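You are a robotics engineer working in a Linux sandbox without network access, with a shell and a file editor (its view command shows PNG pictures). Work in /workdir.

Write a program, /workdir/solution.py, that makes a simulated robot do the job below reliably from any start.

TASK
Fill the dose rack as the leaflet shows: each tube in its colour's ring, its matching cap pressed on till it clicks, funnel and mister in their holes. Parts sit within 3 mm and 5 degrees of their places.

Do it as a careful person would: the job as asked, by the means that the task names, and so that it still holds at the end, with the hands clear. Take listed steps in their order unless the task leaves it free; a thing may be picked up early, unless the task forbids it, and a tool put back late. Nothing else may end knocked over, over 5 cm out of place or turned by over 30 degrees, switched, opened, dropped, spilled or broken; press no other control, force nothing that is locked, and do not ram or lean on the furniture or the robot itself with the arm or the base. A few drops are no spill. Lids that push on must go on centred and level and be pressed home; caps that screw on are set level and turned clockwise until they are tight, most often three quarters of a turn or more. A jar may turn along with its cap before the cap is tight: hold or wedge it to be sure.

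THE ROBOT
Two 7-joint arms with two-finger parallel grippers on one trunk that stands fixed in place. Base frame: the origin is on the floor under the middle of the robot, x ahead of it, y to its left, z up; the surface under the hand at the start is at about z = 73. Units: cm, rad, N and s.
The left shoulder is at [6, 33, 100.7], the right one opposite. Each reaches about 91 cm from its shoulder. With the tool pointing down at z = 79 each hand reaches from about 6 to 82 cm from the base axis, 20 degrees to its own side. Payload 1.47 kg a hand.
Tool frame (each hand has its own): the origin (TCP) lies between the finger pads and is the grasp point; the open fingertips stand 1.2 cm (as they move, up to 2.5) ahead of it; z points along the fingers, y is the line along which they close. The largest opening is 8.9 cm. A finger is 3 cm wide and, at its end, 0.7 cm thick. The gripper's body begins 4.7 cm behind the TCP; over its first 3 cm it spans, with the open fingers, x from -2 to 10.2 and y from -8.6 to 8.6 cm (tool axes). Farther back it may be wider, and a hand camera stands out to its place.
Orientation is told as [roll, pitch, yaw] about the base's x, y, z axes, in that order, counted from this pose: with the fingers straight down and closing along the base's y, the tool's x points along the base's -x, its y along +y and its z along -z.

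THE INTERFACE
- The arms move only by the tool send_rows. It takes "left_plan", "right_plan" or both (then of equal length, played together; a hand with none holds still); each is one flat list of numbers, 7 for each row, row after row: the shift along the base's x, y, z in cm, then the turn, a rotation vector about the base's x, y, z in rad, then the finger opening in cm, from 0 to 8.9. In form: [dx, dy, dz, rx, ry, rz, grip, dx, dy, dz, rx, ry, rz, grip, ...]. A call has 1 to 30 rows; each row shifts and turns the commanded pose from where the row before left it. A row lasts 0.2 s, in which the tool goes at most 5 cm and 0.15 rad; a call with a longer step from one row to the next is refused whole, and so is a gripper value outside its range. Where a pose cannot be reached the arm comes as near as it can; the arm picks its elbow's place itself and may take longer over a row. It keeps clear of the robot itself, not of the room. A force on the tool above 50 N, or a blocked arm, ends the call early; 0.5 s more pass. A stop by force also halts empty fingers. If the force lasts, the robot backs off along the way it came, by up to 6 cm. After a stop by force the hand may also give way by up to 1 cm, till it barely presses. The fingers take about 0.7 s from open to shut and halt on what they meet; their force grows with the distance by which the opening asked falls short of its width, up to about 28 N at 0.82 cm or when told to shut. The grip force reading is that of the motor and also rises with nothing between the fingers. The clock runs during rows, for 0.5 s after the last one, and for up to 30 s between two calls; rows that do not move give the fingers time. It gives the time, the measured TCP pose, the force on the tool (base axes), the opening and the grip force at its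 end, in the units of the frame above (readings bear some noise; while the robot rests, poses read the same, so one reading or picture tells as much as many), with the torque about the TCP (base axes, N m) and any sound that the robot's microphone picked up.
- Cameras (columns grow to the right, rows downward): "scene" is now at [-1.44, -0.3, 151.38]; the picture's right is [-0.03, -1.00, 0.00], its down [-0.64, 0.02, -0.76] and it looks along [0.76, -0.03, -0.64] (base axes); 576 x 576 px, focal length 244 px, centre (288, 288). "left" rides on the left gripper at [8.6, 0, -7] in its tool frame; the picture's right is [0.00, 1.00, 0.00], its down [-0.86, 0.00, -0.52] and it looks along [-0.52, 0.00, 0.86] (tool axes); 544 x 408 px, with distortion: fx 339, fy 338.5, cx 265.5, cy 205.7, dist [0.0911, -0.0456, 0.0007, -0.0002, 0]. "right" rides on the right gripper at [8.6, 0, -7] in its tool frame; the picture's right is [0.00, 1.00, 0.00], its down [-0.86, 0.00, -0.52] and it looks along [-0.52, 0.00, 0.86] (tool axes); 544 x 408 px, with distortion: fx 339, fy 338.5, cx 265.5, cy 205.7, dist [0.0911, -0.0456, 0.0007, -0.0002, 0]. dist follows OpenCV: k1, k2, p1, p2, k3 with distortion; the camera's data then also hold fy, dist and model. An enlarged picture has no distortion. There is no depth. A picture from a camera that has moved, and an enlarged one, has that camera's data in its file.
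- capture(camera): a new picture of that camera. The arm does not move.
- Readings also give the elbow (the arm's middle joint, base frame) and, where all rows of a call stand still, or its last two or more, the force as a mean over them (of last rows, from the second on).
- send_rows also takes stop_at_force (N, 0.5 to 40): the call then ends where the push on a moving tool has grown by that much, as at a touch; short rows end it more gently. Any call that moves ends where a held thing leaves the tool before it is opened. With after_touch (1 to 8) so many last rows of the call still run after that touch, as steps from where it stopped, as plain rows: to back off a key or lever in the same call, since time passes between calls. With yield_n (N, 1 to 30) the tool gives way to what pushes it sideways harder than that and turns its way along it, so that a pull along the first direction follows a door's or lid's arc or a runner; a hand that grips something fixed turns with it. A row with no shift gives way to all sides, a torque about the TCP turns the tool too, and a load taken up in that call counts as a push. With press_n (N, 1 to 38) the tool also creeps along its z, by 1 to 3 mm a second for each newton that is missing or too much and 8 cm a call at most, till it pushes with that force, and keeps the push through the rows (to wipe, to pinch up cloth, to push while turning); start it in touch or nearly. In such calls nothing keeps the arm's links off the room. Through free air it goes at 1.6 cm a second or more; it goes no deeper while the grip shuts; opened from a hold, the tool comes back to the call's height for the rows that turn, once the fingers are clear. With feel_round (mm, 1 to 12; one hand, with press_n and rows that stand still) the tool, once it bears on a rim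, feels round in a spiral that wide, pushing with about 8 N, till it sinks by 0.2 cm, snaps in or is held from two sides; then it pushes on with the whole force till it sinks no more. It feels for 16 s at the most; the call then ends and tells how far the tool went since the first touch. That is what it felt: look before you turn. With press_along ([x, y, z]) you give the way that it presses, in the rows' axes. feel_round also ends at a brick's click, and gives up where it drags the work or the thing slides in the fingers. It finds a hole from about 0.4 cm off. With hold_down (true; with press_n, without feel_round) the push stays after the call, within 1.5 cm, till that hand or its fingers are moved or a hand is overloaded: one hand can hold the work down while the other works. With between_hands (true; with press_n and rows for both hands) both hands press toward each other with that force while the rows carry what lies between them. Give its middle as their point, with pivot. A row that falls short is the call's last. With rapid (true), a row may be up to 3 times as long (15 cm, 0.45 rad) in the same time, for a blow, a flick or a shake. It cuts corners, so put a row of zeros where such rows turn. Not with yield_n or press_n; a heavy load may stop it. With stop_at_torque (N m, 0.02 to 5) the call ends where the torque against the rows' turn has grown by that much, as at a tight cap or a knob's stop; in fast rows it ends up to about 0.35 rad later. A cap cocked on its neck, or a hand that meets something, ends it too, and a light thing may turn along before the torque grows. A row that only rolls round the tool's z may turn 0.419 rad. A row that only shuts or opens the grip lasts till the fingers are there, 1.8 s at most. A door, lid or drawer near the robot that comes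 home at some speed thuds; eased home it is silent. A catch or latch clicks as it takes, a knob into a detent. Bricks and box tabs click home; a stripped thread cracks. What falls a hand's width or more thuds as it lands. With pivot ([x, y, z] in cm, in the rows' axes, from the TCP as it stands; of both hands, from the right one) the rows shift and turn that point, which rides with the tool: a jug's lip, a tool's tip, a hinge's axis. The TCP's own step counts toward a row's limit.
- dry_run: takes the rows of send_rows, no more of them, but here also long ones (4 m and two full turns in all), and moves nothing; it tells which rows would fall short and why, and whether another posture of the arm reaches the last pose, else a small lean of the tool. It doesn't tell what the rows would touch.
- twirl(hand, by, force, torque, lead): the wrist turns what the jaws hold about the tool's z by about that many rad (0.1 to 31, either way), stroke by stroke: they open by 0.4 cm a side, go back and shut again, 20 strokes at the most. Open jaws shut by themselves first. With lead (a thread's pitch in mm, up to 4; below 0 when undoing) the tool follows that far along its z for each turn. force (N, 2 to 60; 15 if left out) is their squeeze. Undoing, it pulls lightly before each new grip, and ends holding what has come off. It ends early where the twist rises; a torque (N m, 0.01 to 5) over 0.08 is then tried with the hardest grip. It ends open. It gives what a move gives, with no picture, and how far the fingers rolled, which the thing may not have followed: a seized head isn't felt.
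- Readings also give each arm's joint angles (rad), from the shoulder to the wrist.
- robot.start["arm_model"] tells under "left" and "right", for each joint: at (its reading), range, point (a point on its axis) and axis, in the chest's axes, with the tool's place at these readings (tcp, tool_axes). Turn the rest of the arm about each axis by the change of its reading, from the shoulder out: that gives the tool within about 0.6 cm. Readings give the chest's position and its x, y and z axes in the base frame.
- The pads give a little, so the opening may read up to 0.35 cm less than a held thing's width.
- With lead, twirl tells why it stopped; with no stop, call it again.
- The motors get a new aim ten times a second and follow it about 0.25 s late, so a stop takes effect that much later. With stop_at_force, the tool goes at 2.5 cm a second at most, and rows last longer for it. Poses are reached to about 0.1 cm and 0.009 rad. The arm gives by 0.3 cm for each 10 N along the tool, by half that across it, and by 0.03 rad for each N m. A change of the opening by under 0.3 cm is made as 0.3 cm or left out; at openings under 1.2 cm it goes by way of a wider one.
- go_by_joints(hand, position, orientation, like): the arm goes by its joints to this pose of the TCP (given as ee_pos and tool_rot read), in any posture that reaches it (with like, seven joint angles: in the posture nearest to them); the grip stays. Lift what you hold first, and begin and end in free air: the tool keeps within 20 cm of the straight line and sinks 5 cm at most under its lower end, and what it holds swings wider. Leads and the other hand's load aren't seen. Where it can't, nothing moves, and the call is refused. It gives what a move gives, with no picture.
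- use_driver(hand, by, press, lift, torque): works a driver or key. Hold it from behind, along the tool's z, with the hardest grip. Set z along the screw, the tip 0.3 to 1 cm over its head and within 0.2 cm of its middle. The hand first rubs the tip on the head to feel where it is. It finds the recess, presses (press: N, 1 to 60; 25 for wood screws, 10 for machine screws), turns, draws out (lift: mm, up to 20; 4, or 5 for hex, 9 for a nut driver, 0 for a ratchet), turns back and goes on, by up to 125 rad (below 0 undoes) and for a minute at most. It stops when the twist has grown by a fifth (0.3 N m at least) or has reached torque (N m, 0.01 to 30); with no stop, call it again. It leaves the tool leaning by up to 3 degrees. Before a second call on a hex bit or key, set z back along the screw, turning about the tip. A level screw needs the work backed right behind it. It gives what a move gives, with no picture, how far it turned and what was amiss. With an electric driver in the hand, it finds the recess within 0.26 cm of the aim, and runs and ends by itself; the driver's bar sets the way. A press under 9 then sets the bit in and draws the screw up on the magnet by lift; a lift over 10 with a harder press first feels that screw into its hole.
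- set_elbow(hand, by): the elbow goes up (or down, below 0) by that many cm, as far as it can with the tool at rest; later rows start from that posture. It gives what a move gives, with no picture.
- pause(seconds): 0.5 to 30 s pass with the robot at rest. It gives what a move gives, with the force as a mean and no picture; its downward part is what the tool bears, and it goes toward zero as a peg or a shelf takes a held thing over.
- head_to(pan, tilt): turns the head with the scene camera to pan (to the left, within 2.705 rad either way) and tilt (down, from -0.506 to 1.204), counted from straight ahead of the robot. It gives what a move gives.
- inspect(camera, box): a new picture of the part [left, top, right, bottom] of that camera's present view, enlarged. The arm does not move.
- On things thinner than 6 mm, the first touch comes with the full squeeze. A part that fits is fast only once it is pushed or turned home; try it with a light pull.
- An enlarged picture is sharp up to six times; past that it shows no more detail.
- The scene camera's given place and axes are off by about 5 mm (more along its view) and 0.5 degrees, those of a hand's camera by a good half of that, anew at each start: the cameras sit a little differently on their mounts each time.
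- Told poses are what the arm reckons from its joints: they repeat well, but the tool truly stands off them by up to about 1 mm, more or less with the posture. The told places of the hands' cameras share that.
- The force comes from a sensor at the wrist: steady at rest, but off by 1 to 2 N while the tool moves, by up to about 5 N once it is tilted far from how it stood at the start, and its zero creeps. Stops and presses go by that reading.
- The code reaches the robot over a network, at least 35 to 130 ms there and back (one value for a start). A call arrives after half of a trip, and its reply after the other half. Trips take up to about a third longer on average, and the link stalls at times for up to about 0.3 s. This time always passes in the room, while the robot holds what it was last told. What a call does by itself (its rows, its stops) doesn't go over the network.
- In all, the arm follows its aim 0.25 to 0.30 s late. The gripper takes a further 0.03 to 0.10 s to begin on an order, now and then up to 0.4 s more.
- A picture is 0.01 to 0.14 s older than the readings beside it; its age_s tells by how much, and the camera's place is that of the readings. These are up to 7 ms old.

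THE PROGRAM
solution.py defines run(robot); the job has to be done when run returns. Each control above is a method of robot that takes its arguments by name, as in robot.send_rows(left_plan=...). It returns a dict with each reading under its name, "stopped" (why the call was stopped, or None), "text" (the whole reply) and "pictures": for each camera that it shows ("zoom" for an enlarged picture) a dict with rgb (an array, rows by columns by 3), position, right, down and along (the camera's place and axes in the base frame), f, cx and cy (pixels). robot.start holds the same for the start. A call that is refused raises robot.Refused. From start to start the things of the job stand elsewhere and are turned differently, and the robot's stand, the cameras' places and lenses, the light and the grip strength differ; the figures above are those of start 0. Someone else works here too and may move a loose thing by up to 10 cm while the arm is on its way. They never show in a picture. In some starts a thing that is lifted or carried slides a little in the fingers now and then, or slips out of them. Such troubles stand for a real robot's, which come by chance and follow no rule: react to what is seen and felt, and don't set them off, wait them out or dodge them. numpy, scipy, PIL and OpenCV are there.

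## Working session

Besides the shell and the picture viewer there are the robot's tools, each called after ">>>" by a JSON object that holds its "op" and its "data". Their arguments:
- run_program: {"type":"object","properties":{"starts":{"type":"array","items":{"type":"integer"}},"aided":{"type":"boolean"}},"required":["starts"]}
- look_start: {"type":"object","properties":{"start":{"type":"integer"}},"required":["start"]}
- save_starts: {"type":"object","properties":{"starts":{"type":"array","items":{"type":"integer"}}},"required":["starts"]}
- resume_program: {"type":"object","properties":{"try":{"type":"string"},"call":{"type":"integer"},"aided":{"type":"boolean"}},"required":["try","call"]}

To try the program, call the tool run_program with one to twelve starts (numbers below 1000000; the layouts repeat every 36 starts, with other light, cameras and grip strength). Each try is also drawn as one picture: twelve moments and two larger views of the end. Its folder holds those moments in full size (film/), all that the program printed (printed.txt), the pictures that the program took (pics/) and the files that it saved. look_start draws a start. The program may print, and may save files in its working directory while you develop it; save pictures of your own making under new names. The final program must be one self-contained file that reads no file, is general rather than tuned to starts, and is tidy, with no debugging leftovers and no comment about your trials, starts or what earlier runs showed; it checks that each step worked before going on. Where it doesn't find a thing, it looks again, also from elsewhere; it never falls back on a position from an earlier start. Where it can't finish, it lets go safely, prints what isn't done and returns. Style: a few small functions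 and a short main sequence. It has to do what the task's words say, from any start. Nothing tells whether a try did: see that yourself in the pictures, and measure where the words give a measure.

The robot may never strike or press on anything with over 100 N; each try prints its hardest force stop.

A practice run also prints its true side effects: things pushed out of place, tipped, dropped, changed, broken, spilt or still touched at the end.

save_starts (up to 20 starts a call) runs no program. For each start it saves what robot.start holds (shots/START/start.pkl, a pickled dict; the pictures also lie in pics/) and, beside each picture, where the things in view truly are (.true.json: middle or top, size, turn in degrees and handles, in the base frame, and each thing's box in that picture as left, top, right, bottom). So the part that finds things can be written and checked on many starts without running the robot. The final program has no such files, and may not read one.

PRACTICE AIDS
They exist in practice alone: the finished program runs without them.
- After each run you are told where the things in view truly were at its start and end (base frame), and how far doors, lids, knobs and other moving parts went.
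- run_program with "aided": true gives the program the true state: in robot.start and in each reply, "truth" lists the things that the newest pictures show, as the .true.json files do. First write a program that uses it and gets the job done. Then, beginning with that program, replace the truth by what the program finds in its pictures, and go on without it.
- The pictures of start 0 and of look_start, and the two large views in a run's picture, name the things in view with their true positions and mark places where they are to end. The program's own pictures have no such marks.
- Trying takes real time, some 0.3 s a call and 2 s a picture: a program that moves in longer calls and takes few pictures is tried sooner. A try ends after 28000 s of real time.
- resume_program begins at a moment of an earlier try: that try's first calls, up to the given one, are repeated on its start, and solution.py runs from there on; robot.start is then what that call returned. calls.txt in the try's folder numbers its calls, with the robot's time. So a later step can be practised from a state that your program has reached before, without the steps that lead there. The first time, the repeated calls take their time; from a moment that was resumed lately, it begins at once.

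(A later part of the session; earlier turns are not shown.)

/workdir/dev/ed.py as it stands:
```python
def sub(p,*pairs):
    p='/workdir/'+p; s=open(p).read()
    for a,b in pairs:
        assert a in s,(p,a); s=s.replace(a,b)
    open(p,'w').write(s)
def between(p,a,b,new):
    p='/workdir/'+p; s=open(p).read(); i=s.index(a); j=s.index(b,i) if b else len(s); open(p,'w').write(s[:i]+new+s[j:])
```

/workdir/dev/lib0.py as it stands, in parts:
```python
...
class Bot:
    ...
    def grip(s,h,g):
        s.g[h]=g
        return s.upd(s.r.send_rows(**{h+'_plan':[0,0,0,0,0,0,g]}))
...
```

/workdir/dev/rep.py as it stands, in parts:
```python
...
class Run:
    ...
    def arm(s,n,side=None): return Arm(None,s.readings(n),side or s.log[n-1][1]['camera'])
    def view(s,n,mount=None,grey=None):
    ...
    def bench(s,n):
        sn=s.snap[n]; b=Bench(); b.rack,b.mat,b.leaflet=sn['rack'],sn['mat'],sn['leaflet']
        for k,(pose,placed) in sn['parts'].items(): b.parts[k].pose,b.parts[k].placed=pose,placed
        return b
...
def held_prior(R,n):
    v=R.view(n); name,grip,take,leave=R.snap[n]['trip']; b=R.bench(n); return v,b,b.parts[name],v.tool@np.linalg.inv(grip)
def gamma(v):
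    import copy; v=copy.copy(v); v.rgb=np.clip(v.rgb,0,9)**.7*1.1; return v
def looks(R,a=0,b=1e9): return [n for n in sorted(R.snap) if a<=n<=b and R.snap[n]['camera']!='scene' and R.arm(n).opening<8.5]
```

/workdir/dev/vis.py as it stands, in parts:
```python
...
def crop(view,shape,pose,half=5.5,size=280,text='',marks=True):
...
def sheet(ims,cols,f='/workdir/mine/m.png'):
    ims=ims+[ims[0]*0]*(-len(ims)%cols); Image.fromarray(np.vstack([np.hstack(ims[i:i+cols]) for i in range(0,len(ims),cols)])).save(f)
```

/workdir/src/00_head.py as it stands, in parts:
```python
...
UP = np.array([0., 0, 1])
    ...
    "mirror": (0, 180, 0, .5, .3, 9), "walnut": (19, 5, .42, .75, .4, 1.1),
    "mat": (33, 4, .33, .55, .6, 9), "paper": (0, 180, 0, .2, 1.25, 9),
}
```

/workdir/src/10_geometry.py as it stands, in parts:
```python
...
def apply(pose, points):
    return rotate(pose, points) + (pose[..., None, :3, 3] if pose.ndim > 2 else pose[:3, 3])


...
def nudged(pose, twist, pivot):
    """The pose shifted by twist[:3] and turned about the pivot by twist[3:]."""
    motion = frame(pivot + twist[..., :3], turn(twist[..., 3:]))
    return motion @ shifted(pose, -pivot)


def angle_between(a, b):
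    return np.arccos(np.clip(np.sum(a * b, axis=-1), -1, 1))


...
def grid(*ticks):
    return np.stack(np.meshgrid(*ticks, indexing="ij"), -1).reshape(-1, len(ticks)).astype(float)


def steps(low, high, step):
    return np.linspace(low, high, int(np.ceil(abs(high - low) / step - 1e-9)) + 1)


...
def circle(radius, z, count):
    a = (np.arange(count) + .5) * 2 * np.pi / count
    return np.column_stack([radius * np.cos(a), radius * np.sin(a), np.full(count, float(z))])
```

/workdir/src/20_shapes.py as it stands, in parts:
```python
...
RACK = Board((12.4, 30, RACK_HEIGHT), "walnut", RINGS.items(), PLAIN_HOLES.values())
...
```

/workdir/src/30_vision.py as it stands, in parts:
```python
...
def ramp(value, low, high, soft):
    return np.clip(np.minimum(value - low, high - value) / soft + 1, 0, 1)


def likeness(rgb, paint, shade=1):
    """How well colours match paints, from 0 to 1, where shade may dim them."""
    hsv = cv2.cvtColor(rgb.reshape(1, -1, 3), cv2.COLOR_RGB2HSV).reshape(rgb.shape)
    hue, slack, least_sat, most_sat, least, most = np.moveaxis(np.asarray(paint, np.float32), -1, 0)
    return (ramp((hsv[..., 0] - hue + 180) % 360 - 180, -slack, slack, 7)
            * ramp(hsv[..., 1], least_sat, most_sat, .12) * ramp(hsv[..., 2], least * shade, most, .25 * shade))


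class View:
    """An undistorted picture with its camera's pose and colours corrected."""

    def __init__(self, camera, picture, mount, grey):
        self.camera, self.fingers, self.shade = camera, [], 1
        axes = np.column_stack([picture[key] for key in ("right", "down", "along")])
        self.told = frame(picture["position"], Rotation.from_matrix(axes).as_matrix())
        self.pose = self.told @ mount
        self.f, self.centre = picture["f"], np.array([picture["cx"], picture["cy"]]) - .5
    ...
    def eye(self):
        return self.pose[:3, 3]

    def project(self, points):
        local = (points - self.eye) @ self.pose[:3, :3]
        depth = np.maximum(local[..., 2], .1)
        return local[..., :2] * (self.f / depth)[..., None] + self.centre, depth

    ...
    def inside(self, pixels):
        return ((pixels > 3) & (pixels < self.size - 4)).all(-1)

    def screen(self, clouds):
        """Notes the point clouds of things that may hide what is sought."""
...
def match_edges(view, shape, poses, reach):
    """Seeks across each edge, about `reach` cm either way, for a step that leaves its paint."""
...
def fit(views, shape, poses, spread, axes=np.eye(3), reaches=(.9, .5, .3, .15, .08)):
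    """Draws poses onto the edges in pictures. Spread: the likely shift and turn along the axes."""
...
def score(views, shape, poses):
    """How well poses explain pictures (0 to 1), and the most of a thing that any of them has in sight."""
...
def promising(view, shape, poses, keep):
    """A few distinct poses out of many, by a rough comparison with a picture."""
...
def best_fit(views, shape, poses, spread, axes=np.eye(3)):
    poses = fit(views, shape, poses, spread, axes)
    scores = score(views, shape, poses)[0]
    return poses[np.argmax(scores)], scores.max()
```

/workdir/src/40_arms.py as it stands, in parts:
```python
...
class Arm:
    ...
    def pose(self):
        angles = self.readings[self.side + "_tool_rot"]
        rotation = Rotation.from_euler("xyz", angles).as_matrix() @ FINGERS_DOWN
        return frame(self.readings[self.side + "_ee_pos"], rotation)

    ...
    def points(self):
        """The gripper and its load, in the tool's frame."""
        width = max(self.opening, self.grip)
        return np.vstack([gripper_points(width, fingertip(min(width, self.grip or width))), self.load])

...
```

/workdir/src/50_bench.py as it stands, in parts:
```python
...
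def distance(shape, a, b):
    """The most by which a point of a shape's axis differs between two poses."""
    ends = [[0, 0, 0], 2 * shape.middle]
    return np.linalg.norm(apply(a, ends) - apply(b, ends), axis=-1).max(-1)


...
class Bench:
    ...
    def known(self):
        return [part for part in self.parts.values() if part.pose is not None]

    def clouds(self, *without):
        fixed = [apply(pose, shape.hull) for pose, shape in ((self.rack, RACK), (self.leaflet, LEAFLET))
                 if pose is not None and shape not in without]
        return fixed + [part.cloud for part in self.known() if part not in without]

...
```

```bash
cd /workdir && python - <<'E'
exec(open('/workdir/dev/ed.py').read())
between('src/30_vision.py','def likeness','class View','''def likeness(rgb, paint, shade=1):
    """How well colours match paints, from 0 to 1. Shade may dim them, and tint them with the mat's glow."""
    hue, slack, least_sat, most_sat, least, most = np.moveaxis(np.asarray(paint, np.float32), -1, 0)
    best = 0
    for light in [1, np.float32(GLOW)][:1 + (shade < .5)]:
        hsv = cv2.cvtColor((rgb / light).reshape(1, -1, 3), cv2.COLOR_RGB2HSV).reshape(rgb.shape)
        best = np.maximum(best, ramp((hsv[..., 0] - hue + 180) % 360 - 180, -slack, slack, 7)
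                          * ramp(hsv[..., 1], least_sat, most_sat, .12)
                          * ramp(hsv[..., 2], least * shade, most, .25 * shade))
    return best


''')
sub('src/00_head.py',('''"paper": (0, 180, 0, .2, 1.25, 9),
}
''','''"paper": (0, 180, 0, .2, 1.25, 9),
}
GLOW = (1.11, 1, .86)
'''))
E
cat > /tmp/a.py <<'E'
exec(open('/workdir/dev/rep.py').read())
ims=[]
for name,n in (('010_start10',91),('010_start10',186),('010_start10',251),('010_start10',451),('010_start9',69),('010_start3',185),('010_start9',803),('010_start10',135)):
    R=Run(name); v,B,part,P=held_prior(R,n); v.screen(v.fingers); axes=v.tool[:3,:3]; shape=part.shape
    steady, match = best_fit([v], shape, P[None], [.3, .2, .15, .005, .005, .005], axes)
    slides = grid(steps(-1, 1, .5), [0], steps(-1, 2, .5), [0], steps(-.45, .45, .15), [0])
    poses = nudged(P, slides @ np.kron(np.eye(2), axes.T), apply(v.tool, 1.5 * UP))
    slid, better = best_fit([v], shape, promising(v, shape, poses, 12), [.5, .2, .5, .01, .1, .01], axes)
    for Q,m in((steady,match),(slid,better)):
        d=axes.T@(apply(Q,shape.middle)-apply(P,shape.middle)); ims.append(crop(gamma(v),shape,Q,4.6,400,f'{n} {m:.2f} {d}',False))
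        im=ims[-1]; p,dd=v.project(apply(Q,shape.middle)); k=400/(2*4.6*v.f/dd); mm=match_edges(v,shape,Q[None],.08); px=(v.project(mm.points[0])[0]-p)*k+199.5
        for q,s,sh,qq,o,sl in zip(px,mm.seen[0],mm.shown[0],mm.quality[0],mm.offsets[0],mm.slack[0]):
            if sh: cv2.circle(im,tuple((q*16).astype(int)),16,((0,255,255) if qq>.4 and abs(o)<sl else (255,0,255)) if s else (0,0,255),-1,cv2.LINE_AA,4)
sheet(ims,4)
E
python /tmp/a.py
```

```text
(no output)
```

View /workdir/mine/m.png

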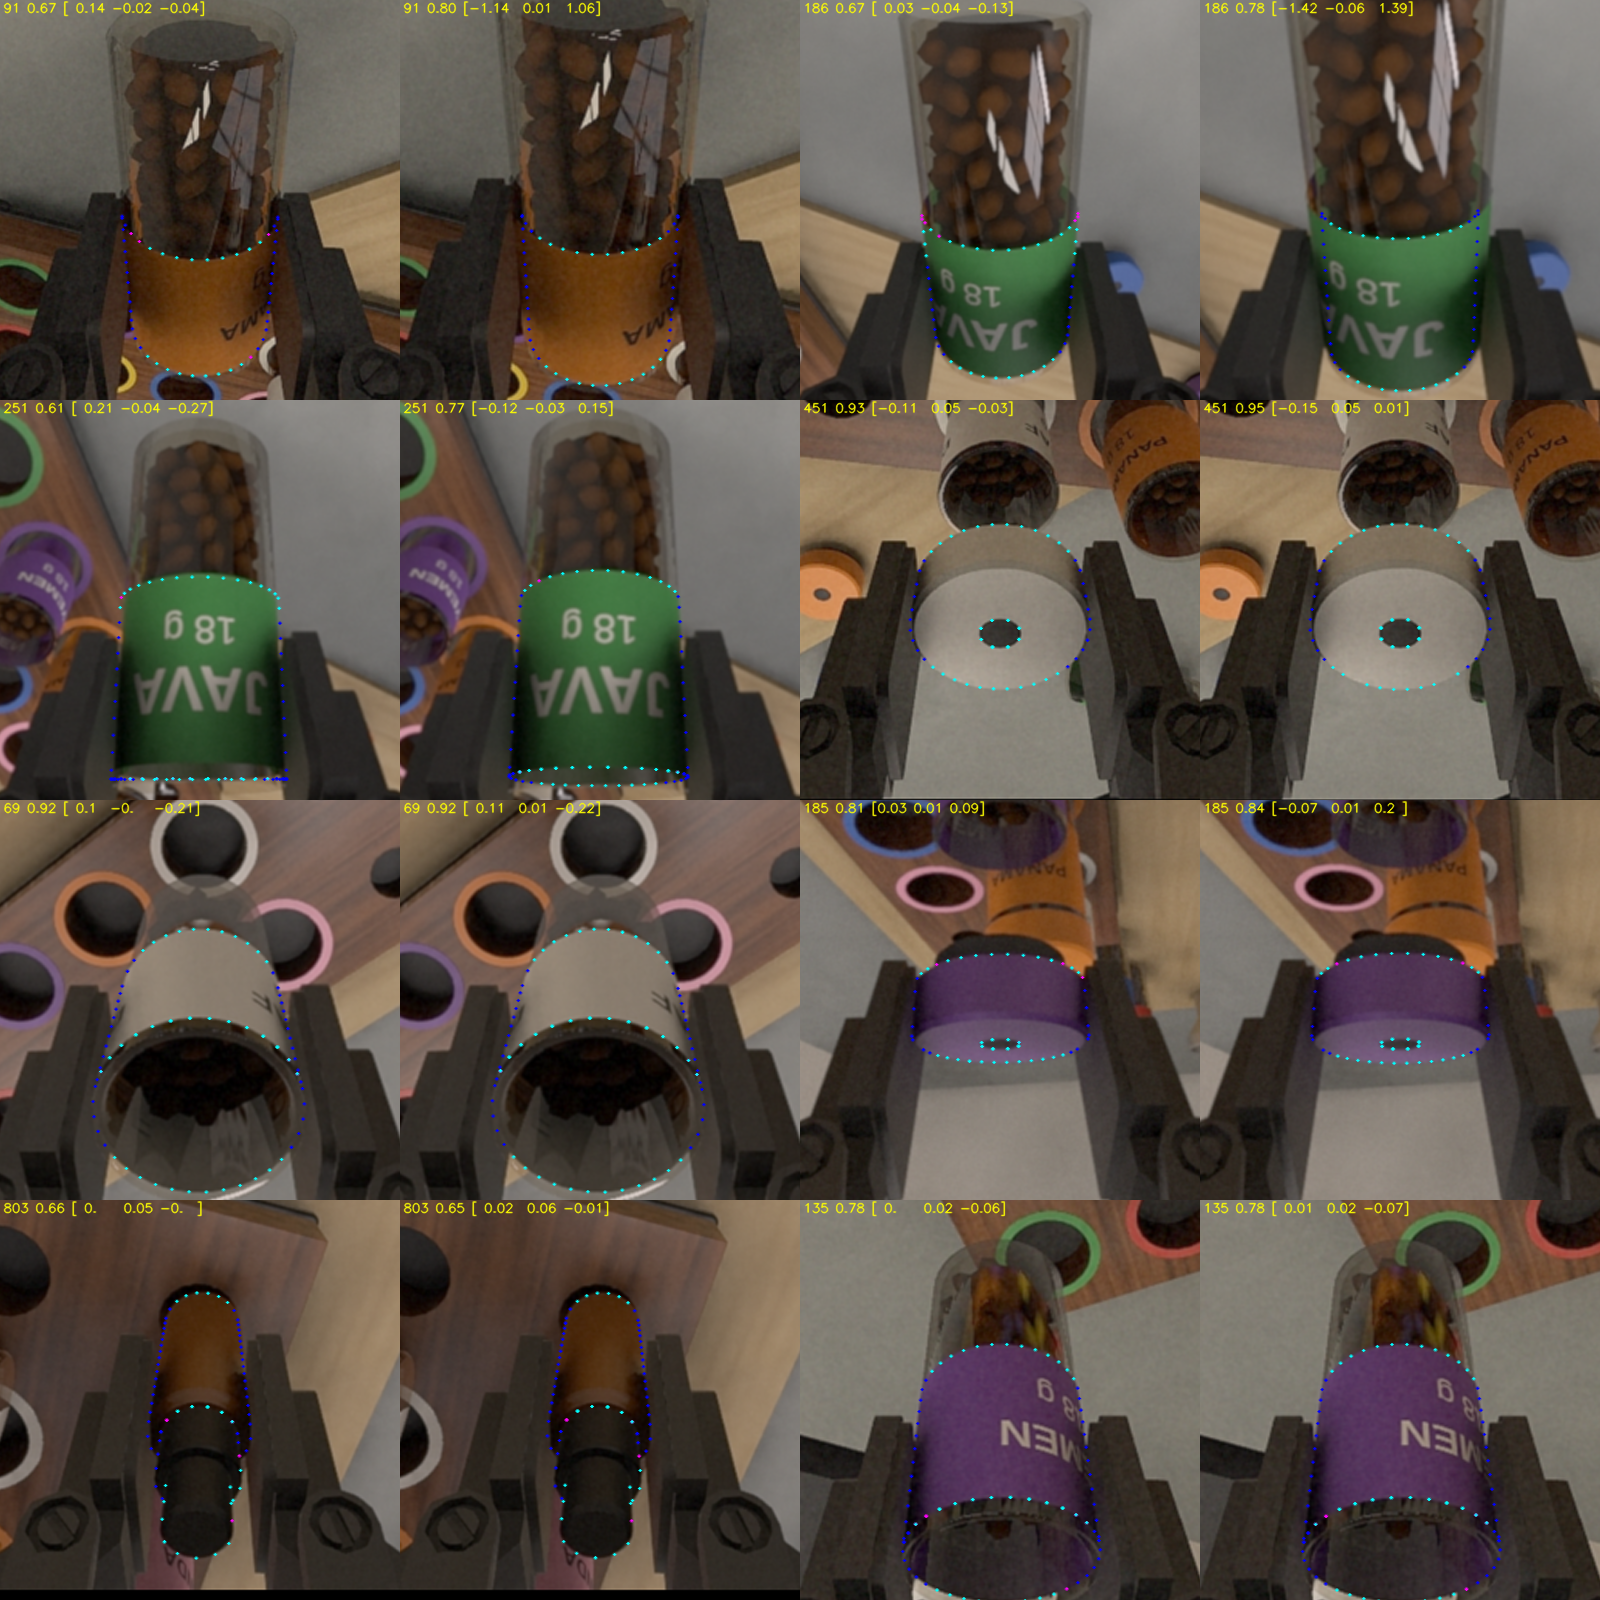

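```bash
cd /workdir && cat > /tmp/a.py <<'E'
exec(open('/workdir/dev/rep.py').read())
name=sys.argv[1]; R=Run(name); seen=set(); last=None
for n in looks(R):
    v,B,part,P=held_prior(R,n); a=R.arm(n)
    if abs(a.opening-2*part.band[0])>.4: last=None; continue
    if last is not None: continue
    last=n; grip=R.snap[n]['trip'][1]; key=(part.name,round(grip[0,2],1))
    if key in seen: continue
    seen.add(key); v.screen([]); axes=v.tool[:3,:3]; shape=part.shape; t0=time.time()
    steady, match = best_fit([v], shape, P[None], [.3, .2, .15, .005, .01, .005], axes)
    slides = grid(steps(-1, 1, .5), [0], steps(-1, 2, .5), [0], steps(-.45, .45, .15), [0])
    poses = nudged(P, slides @ np.kron(np.eye(2), axes.T), apply(v.tool, 1.5 * UP))
    slid, better = best_fit([v], shape, promising(v, shape, poses, 12), [.5, .2, .5, .01, .1, .01], axes)
    out=f'{n:4}{part.name:12} b{np.degrees(np.arctan2(-grip[0,2],-grip[2,2])):4.0f}'
    for Q,m in((steady,match),(slid,better)):
        out+=f' | {m:.2f} {axes.T@(apply(Q,shape.middle)-apply(P,shape.middle))} {np.degrees(angle_between(P[:3,2],Q[:3,2])):.1f}'
    print(out,f'{time.time()-t0:.1f}s')
E
(python /tmp/a.py 010_start10 > /tmp/o1; python /tmp/a.py 010_start3 >> /tmp/o1) & python /tmp/a.py 010_start9 > /tmp/o2; wait; cat /tmp/o1 /tmp/o2
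```

```text
  45white tube   b  -0 | 0.75 [ 0.06  0.03 -0.09] 0.4 | 0.74 [ 0.06  0.03 -0.09] 0.5 0.1s
  91orange tube  b -90 | 0.41 [ 0.1  -0.02 -0.  ] 0.2 | 0.50 [-1.48  0.02  1.35] 7.2 0.1s
 116orange tube  b -40 | 0.56 [-0.11  0.08 -0.11] 0.2 | 0.64 [-0.17  0.08 -0.14] 2.6 0.1s
 135purple tube  b  -0 | 0.62 [ 0.    0.   -0.06] 0.1 | 0.62 [-0.01  0.   -0.05] 0.1 0.1s
 153green tube   b  10 | 0.64 [ 0.05 -0.   -0.08] 0.1 | 0.65 [ 0.05  0.   -0.08] 0.2 0.1s
 186green tube   b -90 | 0.56 [ 0.03 -0.04 -0.13] 0.3 | 0.58 [ 0.02 -0.04 -0.12] 0.5 0.1s
 201green tube   b -41 | 0.46 [ 0.1  -0.06 -0.09] 0.2 | 0.58 [ 0.09 -0.06 -0.11] 1.0 0.1s
 451white cap    b   0 | 0.76 [-0.15  0.05  0.  ] 0.3 | 0.79 [-0.24  0.05  0.09] 1.5 0.1s
 480orange cap   b   0 | 0.53 [-0.1   0.05 -0.02] 0.2 | 0.54 [-0.22  0.04  0.09] 1.8 0.1s
 499purple cap   b  -7 | 0.80 [-0.06 -0.01 -0.01] 0.3 | 0.81 [-0.08 -0.01 -0.  ] 0.6 0.1s
 523purple cap   b  -0 | 0.80 [-0.05  0.01 -0.02] 0.1 | 0.80 [-0.06  0.01 -0.01] 0.1 0.1s
 554pink tube    b  10 | 0.79 [ 0.09 -0.01 -0.1 ] 0.5 | 0.80 [ 0.1   0.   -0.11] 0.8 0.1s
 580blue tube    b  10 | 0.79 [ 0.11 -0.04 -0.14] 0.1 | 0.79 [ 0.11 -0.04 -0.14] 0.1 0.1s
 610yellow tube  b  10 | 0.81 [ 0.05 -0.08 -0.04] 0.5 | 0.81 [ 0.05 -0.09 -0.04] 0.6 0.1s
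 636red tube     b  -8 | 0.72 [ 0.01 -0.   -0.05] 0.1 | 0.71 [ 0.02  0.   -0.05] 0.1 0.1s
 893red tube     b  10 | 0.77 [ 0.1   0.07 -0.08] 0.6 | 0.79 [ 0.1   0.06 -0.08] 1.0 0.1s
  60white tube   b  -9 | 0.64 [0.03 0.04 0.  ] 0.2 | 0.69 [-0.64  0.08  1.74] 14.0 0.1s
  78orange tube  b  10 | 0.68 [-0.03  0.04 -0.02] 0.5 | 0.70 [-0.03  0.05 -0.01] 0.7 0.1s
  96purple tube  b  10 | 0.77 [-0.06  0.04 -0.07] 0.7 | 0.76 [-0.07  0.05 -0.06] 0.9 0.1s
 114green tube   b  -0 | 0.57 [0.   0.03 0.01] 0.2 | 0.57 [0.   0.02 0.01] 0.3 0.1s
 132white cap    b   0 | 0.80 [-0.05 -0.1   0.07] 0.2 | 0.82 [-0.22 -0.1   0.22] 2.4 0.1s
 152orange cap   b   0 | 0.76 [-0.17 -0.02  0.1 ] 0.1 | 0.76 [-0.19 -0.02  0.12] 0.3 0.1s
 185purple cap   b -18 | 0.70 [0.05 0.   0.08] 0.1 | 0.70 [-0.18  0.03  0.3 ] 1.5 0.1s
 212green cap    b -30 | 0.57 [-0.21 -0.15  0.1 ] 0.1 | 0.56 [-0.26 -0.15  0.15] 0.3 0.1s
 255green cap    b  -8 | 0.66 [-0.22 -0.12  0.11] 0.2 | 0.67 [-0.35 -0.12  0.23] 0.9 0.1s
 371green cap    b  -0 | 0.71 [-0.09  0.04  0.07] 0.3 | 0.75 [-0.13  0.04  0.11] 0.7 0.1s
 407pink tube    b  12 | 0.58 [-0.03  0.06  0.03] 0.1 | 0.60 [ 0.1   0.05 -0.37] 4.2 0.1s
 425blue tube    b  -6 | 0.62 [-0.08 -0.12  0.04] 0.5 | 0.61 [-0.08 -0.11  0.06] 0.9 0.1s
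 467blue tube    b  -9 | 0.55 [ 0.02 -0.08 -0.01] 0.7 | 0.57 [ 0.02 -0.06 -0.  ] 1.0 0.1s
 569yellow tube  b -28 | 0.61 [ 0.06  0.06 -0.05] 0.4 | 0.62 [ 0.06  0.06 -0.04] 0.5 0.1s
 595red tube     b   9 | 0.69 [-0.09 -0.07  0.01] 0.4 | 0.67 [-0.09 -0.06  0.01] 0.6 0.1s
 768red tube     b -10 | 0.68 [-0.06 -0.03 -0.02] 0.4 | 0.68 [-0.07 -0.02 -0.02] 0.6 0.1s
  69white tube   b   8 | 0.80 [ 0.1   0.01 -0.2 ] 0.4 | 0.80 [ 0.11  0.01 -0.22] 0.6 0.1s
 117orange tube  b  -0 | 0.73 [-0.04 -0.03 -0.04] 0.4 | 0.74 [-0.04 -0.03 -0.04] 0.5 0.1s
 155green tube   b   0 | 0.59 [ 0.19 -0.05 -0.12] 0.3 | 0.60 [ 0.2  -0.04 -0.13] 0.4 0.1s
 175funnel       b  -6 | 0.91 [-0.04 -0.08 -0.05] 1.2 | 0.90 [-0.04 -0.09 -0.06] 1.4 0.2s
 200orange cap   b  -0 | 0.77 [ 0.04  0.01 -0.21] 0.9 | 0.77 [ 0.    0.01 -0.18] 2.0 0.1s
 219green cap    b  -9 | 0.92 [-0.01  0.03 -0.02] 0.2 | 0.94 [ 0.03  0.04 -0.05] 0.6 0.1s
 239pink tube    b  -0 | 0.75 [ 0.13 -0.04 -0.15] 0.4 | 0.75 [ 0.13 -0.03 -0.15] 0.6 0.1s
 258blue tube    b   2 | 0.71 [-0.03 -0.03 -0.13] 0.7 | 0.76 [ 0.08 -0.03 -0.33] 1.0 0.1s
 276yellow tube  b   0 | 0.81 [ 0.02 -0.03 -0.1 ] 0.2 | 0.82 [ 0.02 -0.03 -0.1 ] 0.2 0.1s
 294red tube     b  10 | 0.81 [ 0.01 -0.02  0.17] 0.2 | 0.82 [ 0.   -0.02  0.18] 0.3 0.1s
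 333red tube     b   8 | 0.79 [-0.07 -0.02 -0.08] 0.2 | 0.79 [-0.07 -0.01 -0.08] 0.2 0.1s
 402pink cap     b   0 | 0.81 [ 0.06 -0.04 -0.05] 0.0 | 0.82 [ 0.08 -0.04 -0.06] 0.2 0.1s
 428blue cap     b   0 | 0.80 [ 0.09 -0.09 -0.02] 0.1 | 0.83 [ 0.11 -0.09 -0.03] 0.1 0.1s
 449yellow cap   b -25 | 0.78 [-0.07 -0.06 -0.08] 0.1 | 0.79 [-0.11 -0.06 -0.03] 0.3 0.1s
 472yellow cap   b   0 | 0.66 [-0.   -0.06 -0.08] 0.2 | 0.66 [-0.02 -0.06 -0.07] 0.5 0.1s
 538red cap      b -27 | 0.83 [ 0.02 -0.05 -0.11] 0.1 | 0.83 [ 0.01 -0.05 -0.11] 0.1 0.1s
 581red cap      b   2 | 0.81 [ 0.05 -0.06 -0.14] 0.1 | 0.83 [ 0.03 -0.06 -0.12] 0.4 0.1s
 624red cap      b -30 | 0.79 [ 0.   -0.02 -0.1 ] 0.0 | 0.80 [-0.02 -0.01 -0.07] 0.1 0.1s
 666red cap      b  -9 | 0.78 [0.12 0.01 0.02] 0.1 | 0.79 [0.1  0.01 0.04] 0.1 0.1s
 753red cap      b -20 | 0.81 [ 0.04 -0.05 -0.12] 0.1 | 0.83 [-0.02 -0.05 -0.05] 0.5 0.1s
 800mister       b   2 | 0.44 [-0.07 -0.07 -0.08] 0.5 | 0.47 [ 0.04 -0.06 -0.17] 0.8 0.1s
 847funnel       b -49 | 0.84 [-0.19 -0.12  0.1 ] 0.8 | 0.86 [-0.2  -0.11  0.09] 1.2 0.2s
```

```bash
cd /workdir && cat > /tmp/a.py <<'E'
exec(open('/workdir/dev/rep.py').read())
name=sys.argv[1]; R=Run(name); lim=int(sys.argv[2]); pres={}; absent=[]; first={}; rk=[]
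def test(v,B,p,pose):
    v.screen(B.clouds(p)+v.fingers)
    q=fit([v],p.shape,pose[None],np.multiply(p.unrest,.4),reaches=(.5,.2,.1)); m,s=score([v],p.shape,q); return m[0],s[0],distance(p.shape,q[0],pose)
for n in sorted(R.snap):
    if not 38<n<lim: continue
    cam=R.snap[n]['camera']; v=R.view(n); B=R.bench(n)
    if cam!='scene':
        a=R.arm(n)
        if a.opening>8.5 or R.snap[n]['trip'] is None or abs(a.opening-2*B.parts[R.snap[n]['trip'][0]].band[0])<.4: continue
    elif n>70:
        v.screen(B.clouds(RACK)); f=match_edges(v,RACK,B.rack[None],.08); rk.append((f.quality/(1+(f.offsets/f.slack)**4)).sum()/f.seen.sum())
    for p in B.known():
        first.setdefault(p.name,p.pose)
        if v.inside(v.project(p.centre)[0]):
            m,s,d=test(v,B,p,p.pose)
            if s>.6: pres.setdefault(cam=='scene',[]).append((m,d,p.name,n,p.placed))
        if cam=='scene' and p.placed and first[p.name] is not None:
            absent.append(test(v,B,p,first[p.name])[0]); first[p.name]=None
for k,x in pres.items(): print(name,'scene' if k else 'hand',len(x),np.percentile([i[0] for i in x],[1,5,20,50]),[(round(m,2),round(d,1),nm,n,int(pl)) for m,d,nm,n,pl in sorted(x) if m<.27 or d>.9][:14])
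print('absent',np.array(absent),'rack',np.array(rk))
E
(python /tmp/a.py 010_start10 630 > /tmp/o1; python /tmp/a.py 010_start3 600 >> /tmp/o1) & python /tmp/a.py 010_start9 850 > /tmp/o2; wait; cat /tmp/o1 /tmp/o2 | sed 's/np.float..//g'
```

```text
010_start10 hand 43 [0.31 0.39 0.71 0.77] []
010_start10 scene 437 [0.15 0.59 0.76 0.81] [((0.02), (0.4), 'white tube', 464, 1), ((0.02), (0.1), 'green tube', 170, 0), ((0.04), (0.3), 'orange tube', 464, 1), ((0.06), (0.3), 'purple tube', 464, 1), ((0.14), (0.4), 'funnel', 620, 0), ((0.16), (0.4), 'orange tube', 98, 0), ((0.19), (0.2), 'funnel', 564, 0), ((0.63), (1.1), 'green tube', 193, 0), ((0.78), (1.0), 'orange cap', 540, 1), ((0.79), (1.0), 'orange cap', 546, 1), ((0.81), (1.0), 'orange cap', 543, 1), ((0.82), (1.0), 'orange cap', 515, 1), ((0.83), (1.0), 'orange cap', 536, 1), ((0.86), (1.0), 'orange cap', 564, 1)]
absent [0.02 0.   0.   0.   0.   0.   0.   0.  ] rack [0.92 0.92 0.89 0.89 0.91 0.91 0.9  0.9  0.9  0.91 0.91 0.91 0.89 0.9  0.91 0.88 0.05 0.9  0.83 0.9  0.9  0.9  0.9  0.89 0.88 0.88]
010_start3 hand 35 [0.25 0.3  0.66 0.86] [((0.25), (0.3), 'pink cap', 420, 0), ((0.26), (0.4), 'pink cap', 590, 0)]
010_start3 scene 616 [0.   0.59 0.75 0.81] [((0.0), (0.0), 'green cap', 216, 0), ((0.0), (0.0), 'green cap', 223, 0), ((0.0), (0.0), 'green cap', 230, 0), ((0.0), (0.0), 'green cap', 237, 0), ((0.0), (0.0), 'green cap', 259, 0), ((0.0), (0.0), 'green cap', 266, 0), ((0.0), (0.0), 'green cap', 273, 0), ((0.0), (0.0), 'green cap', 280, 0), ((0.0), (0.0), 'green cap', 302, 0), ((0.0), (0.0), 'green cap', 309, 0), ((0.0), (0.0), 'green cap', 316, 0), ((0.0), (0.0), 'green cap', 323, 0), ((0.0), (0.0), 'green cap', 352, 0), ((0.0), (0.5), 'blue tube', 518, 0)]
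absent [0. 0. 0. 0. 0. 0. 0. 0. 0. 0. 0.] rack [0.92 0.87 0.81 0.84 0.9  0.9  0.91 0.92 0.92 0.92 0.92 0.92 0.92 0.92 0.92 0.92 0.92 0.92 0.92 0.92 0.92 0.92 0.92 0.92 0.92 0.92 0.92 0.93 0.91 0.92 0.7  0.68 0.7  0.67 0.7  0.71 0.7  0.71 0.7
 0.73 0.9  0.67 0.67]
010_start9 hand 61 [0.58 0.69 0.76 0.85] []
010_start9 scene 731 [0.   0.67 0.7  0.82] [((0.0), (0.5), 'red cap', 542, 0), ((0.0), (0.5), 'red cap', 757, 0), ((0.0), (0.4), 'red cap', 720, 0), ((0.0), (0.3), 'red cap', 670, 0), ((0.0), (0.4), 'red cap', 734, 0), ((0.0), (0.3), 'red cap', 556, 0), ((0.0), (0.5), 'red cap', 628, 0), ((0.0), (0.5), 'yellow cap', 489, 0), ((0.0), (0.4), 'red cap', 684, 0), ((0.0), (0.6), 'red cap', 585, 0), ((0.0), (0.3), 'yellow cap', 453, 0), ((0.0), (0.3), 'yellow cap', 482, 0), ((0.0), (0.5), 'red cap', 642, 0), ((0.0), (0.6), 'red cap', 635, 0)]
absent [0.01 0.   0.   0.   0.   0.   0.   0.   0.   0.   0.   0.   0.  ] rack [0.87 0.84 0.83 0.67 0.67 0.67 0.67 0.67 0.91 0.9  0.9  0.9  0.79 0.88 0.88 0.81 0.83 0.88 0.88 0.87 0.88 0.73 0.75 0.67 0.82 0.84 0.83 0.82 0.84 0.84 0.84 0.83 0.83 0.82 0.82 0.81 0.83 0.82 0.84
 0.81 0.83 0.83 0.81 0.83 0.84 0.82 0.82 0.84 0.84 0.83 0.83 0.84 0.82 0.84 0.83 0.86 0.86]
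```

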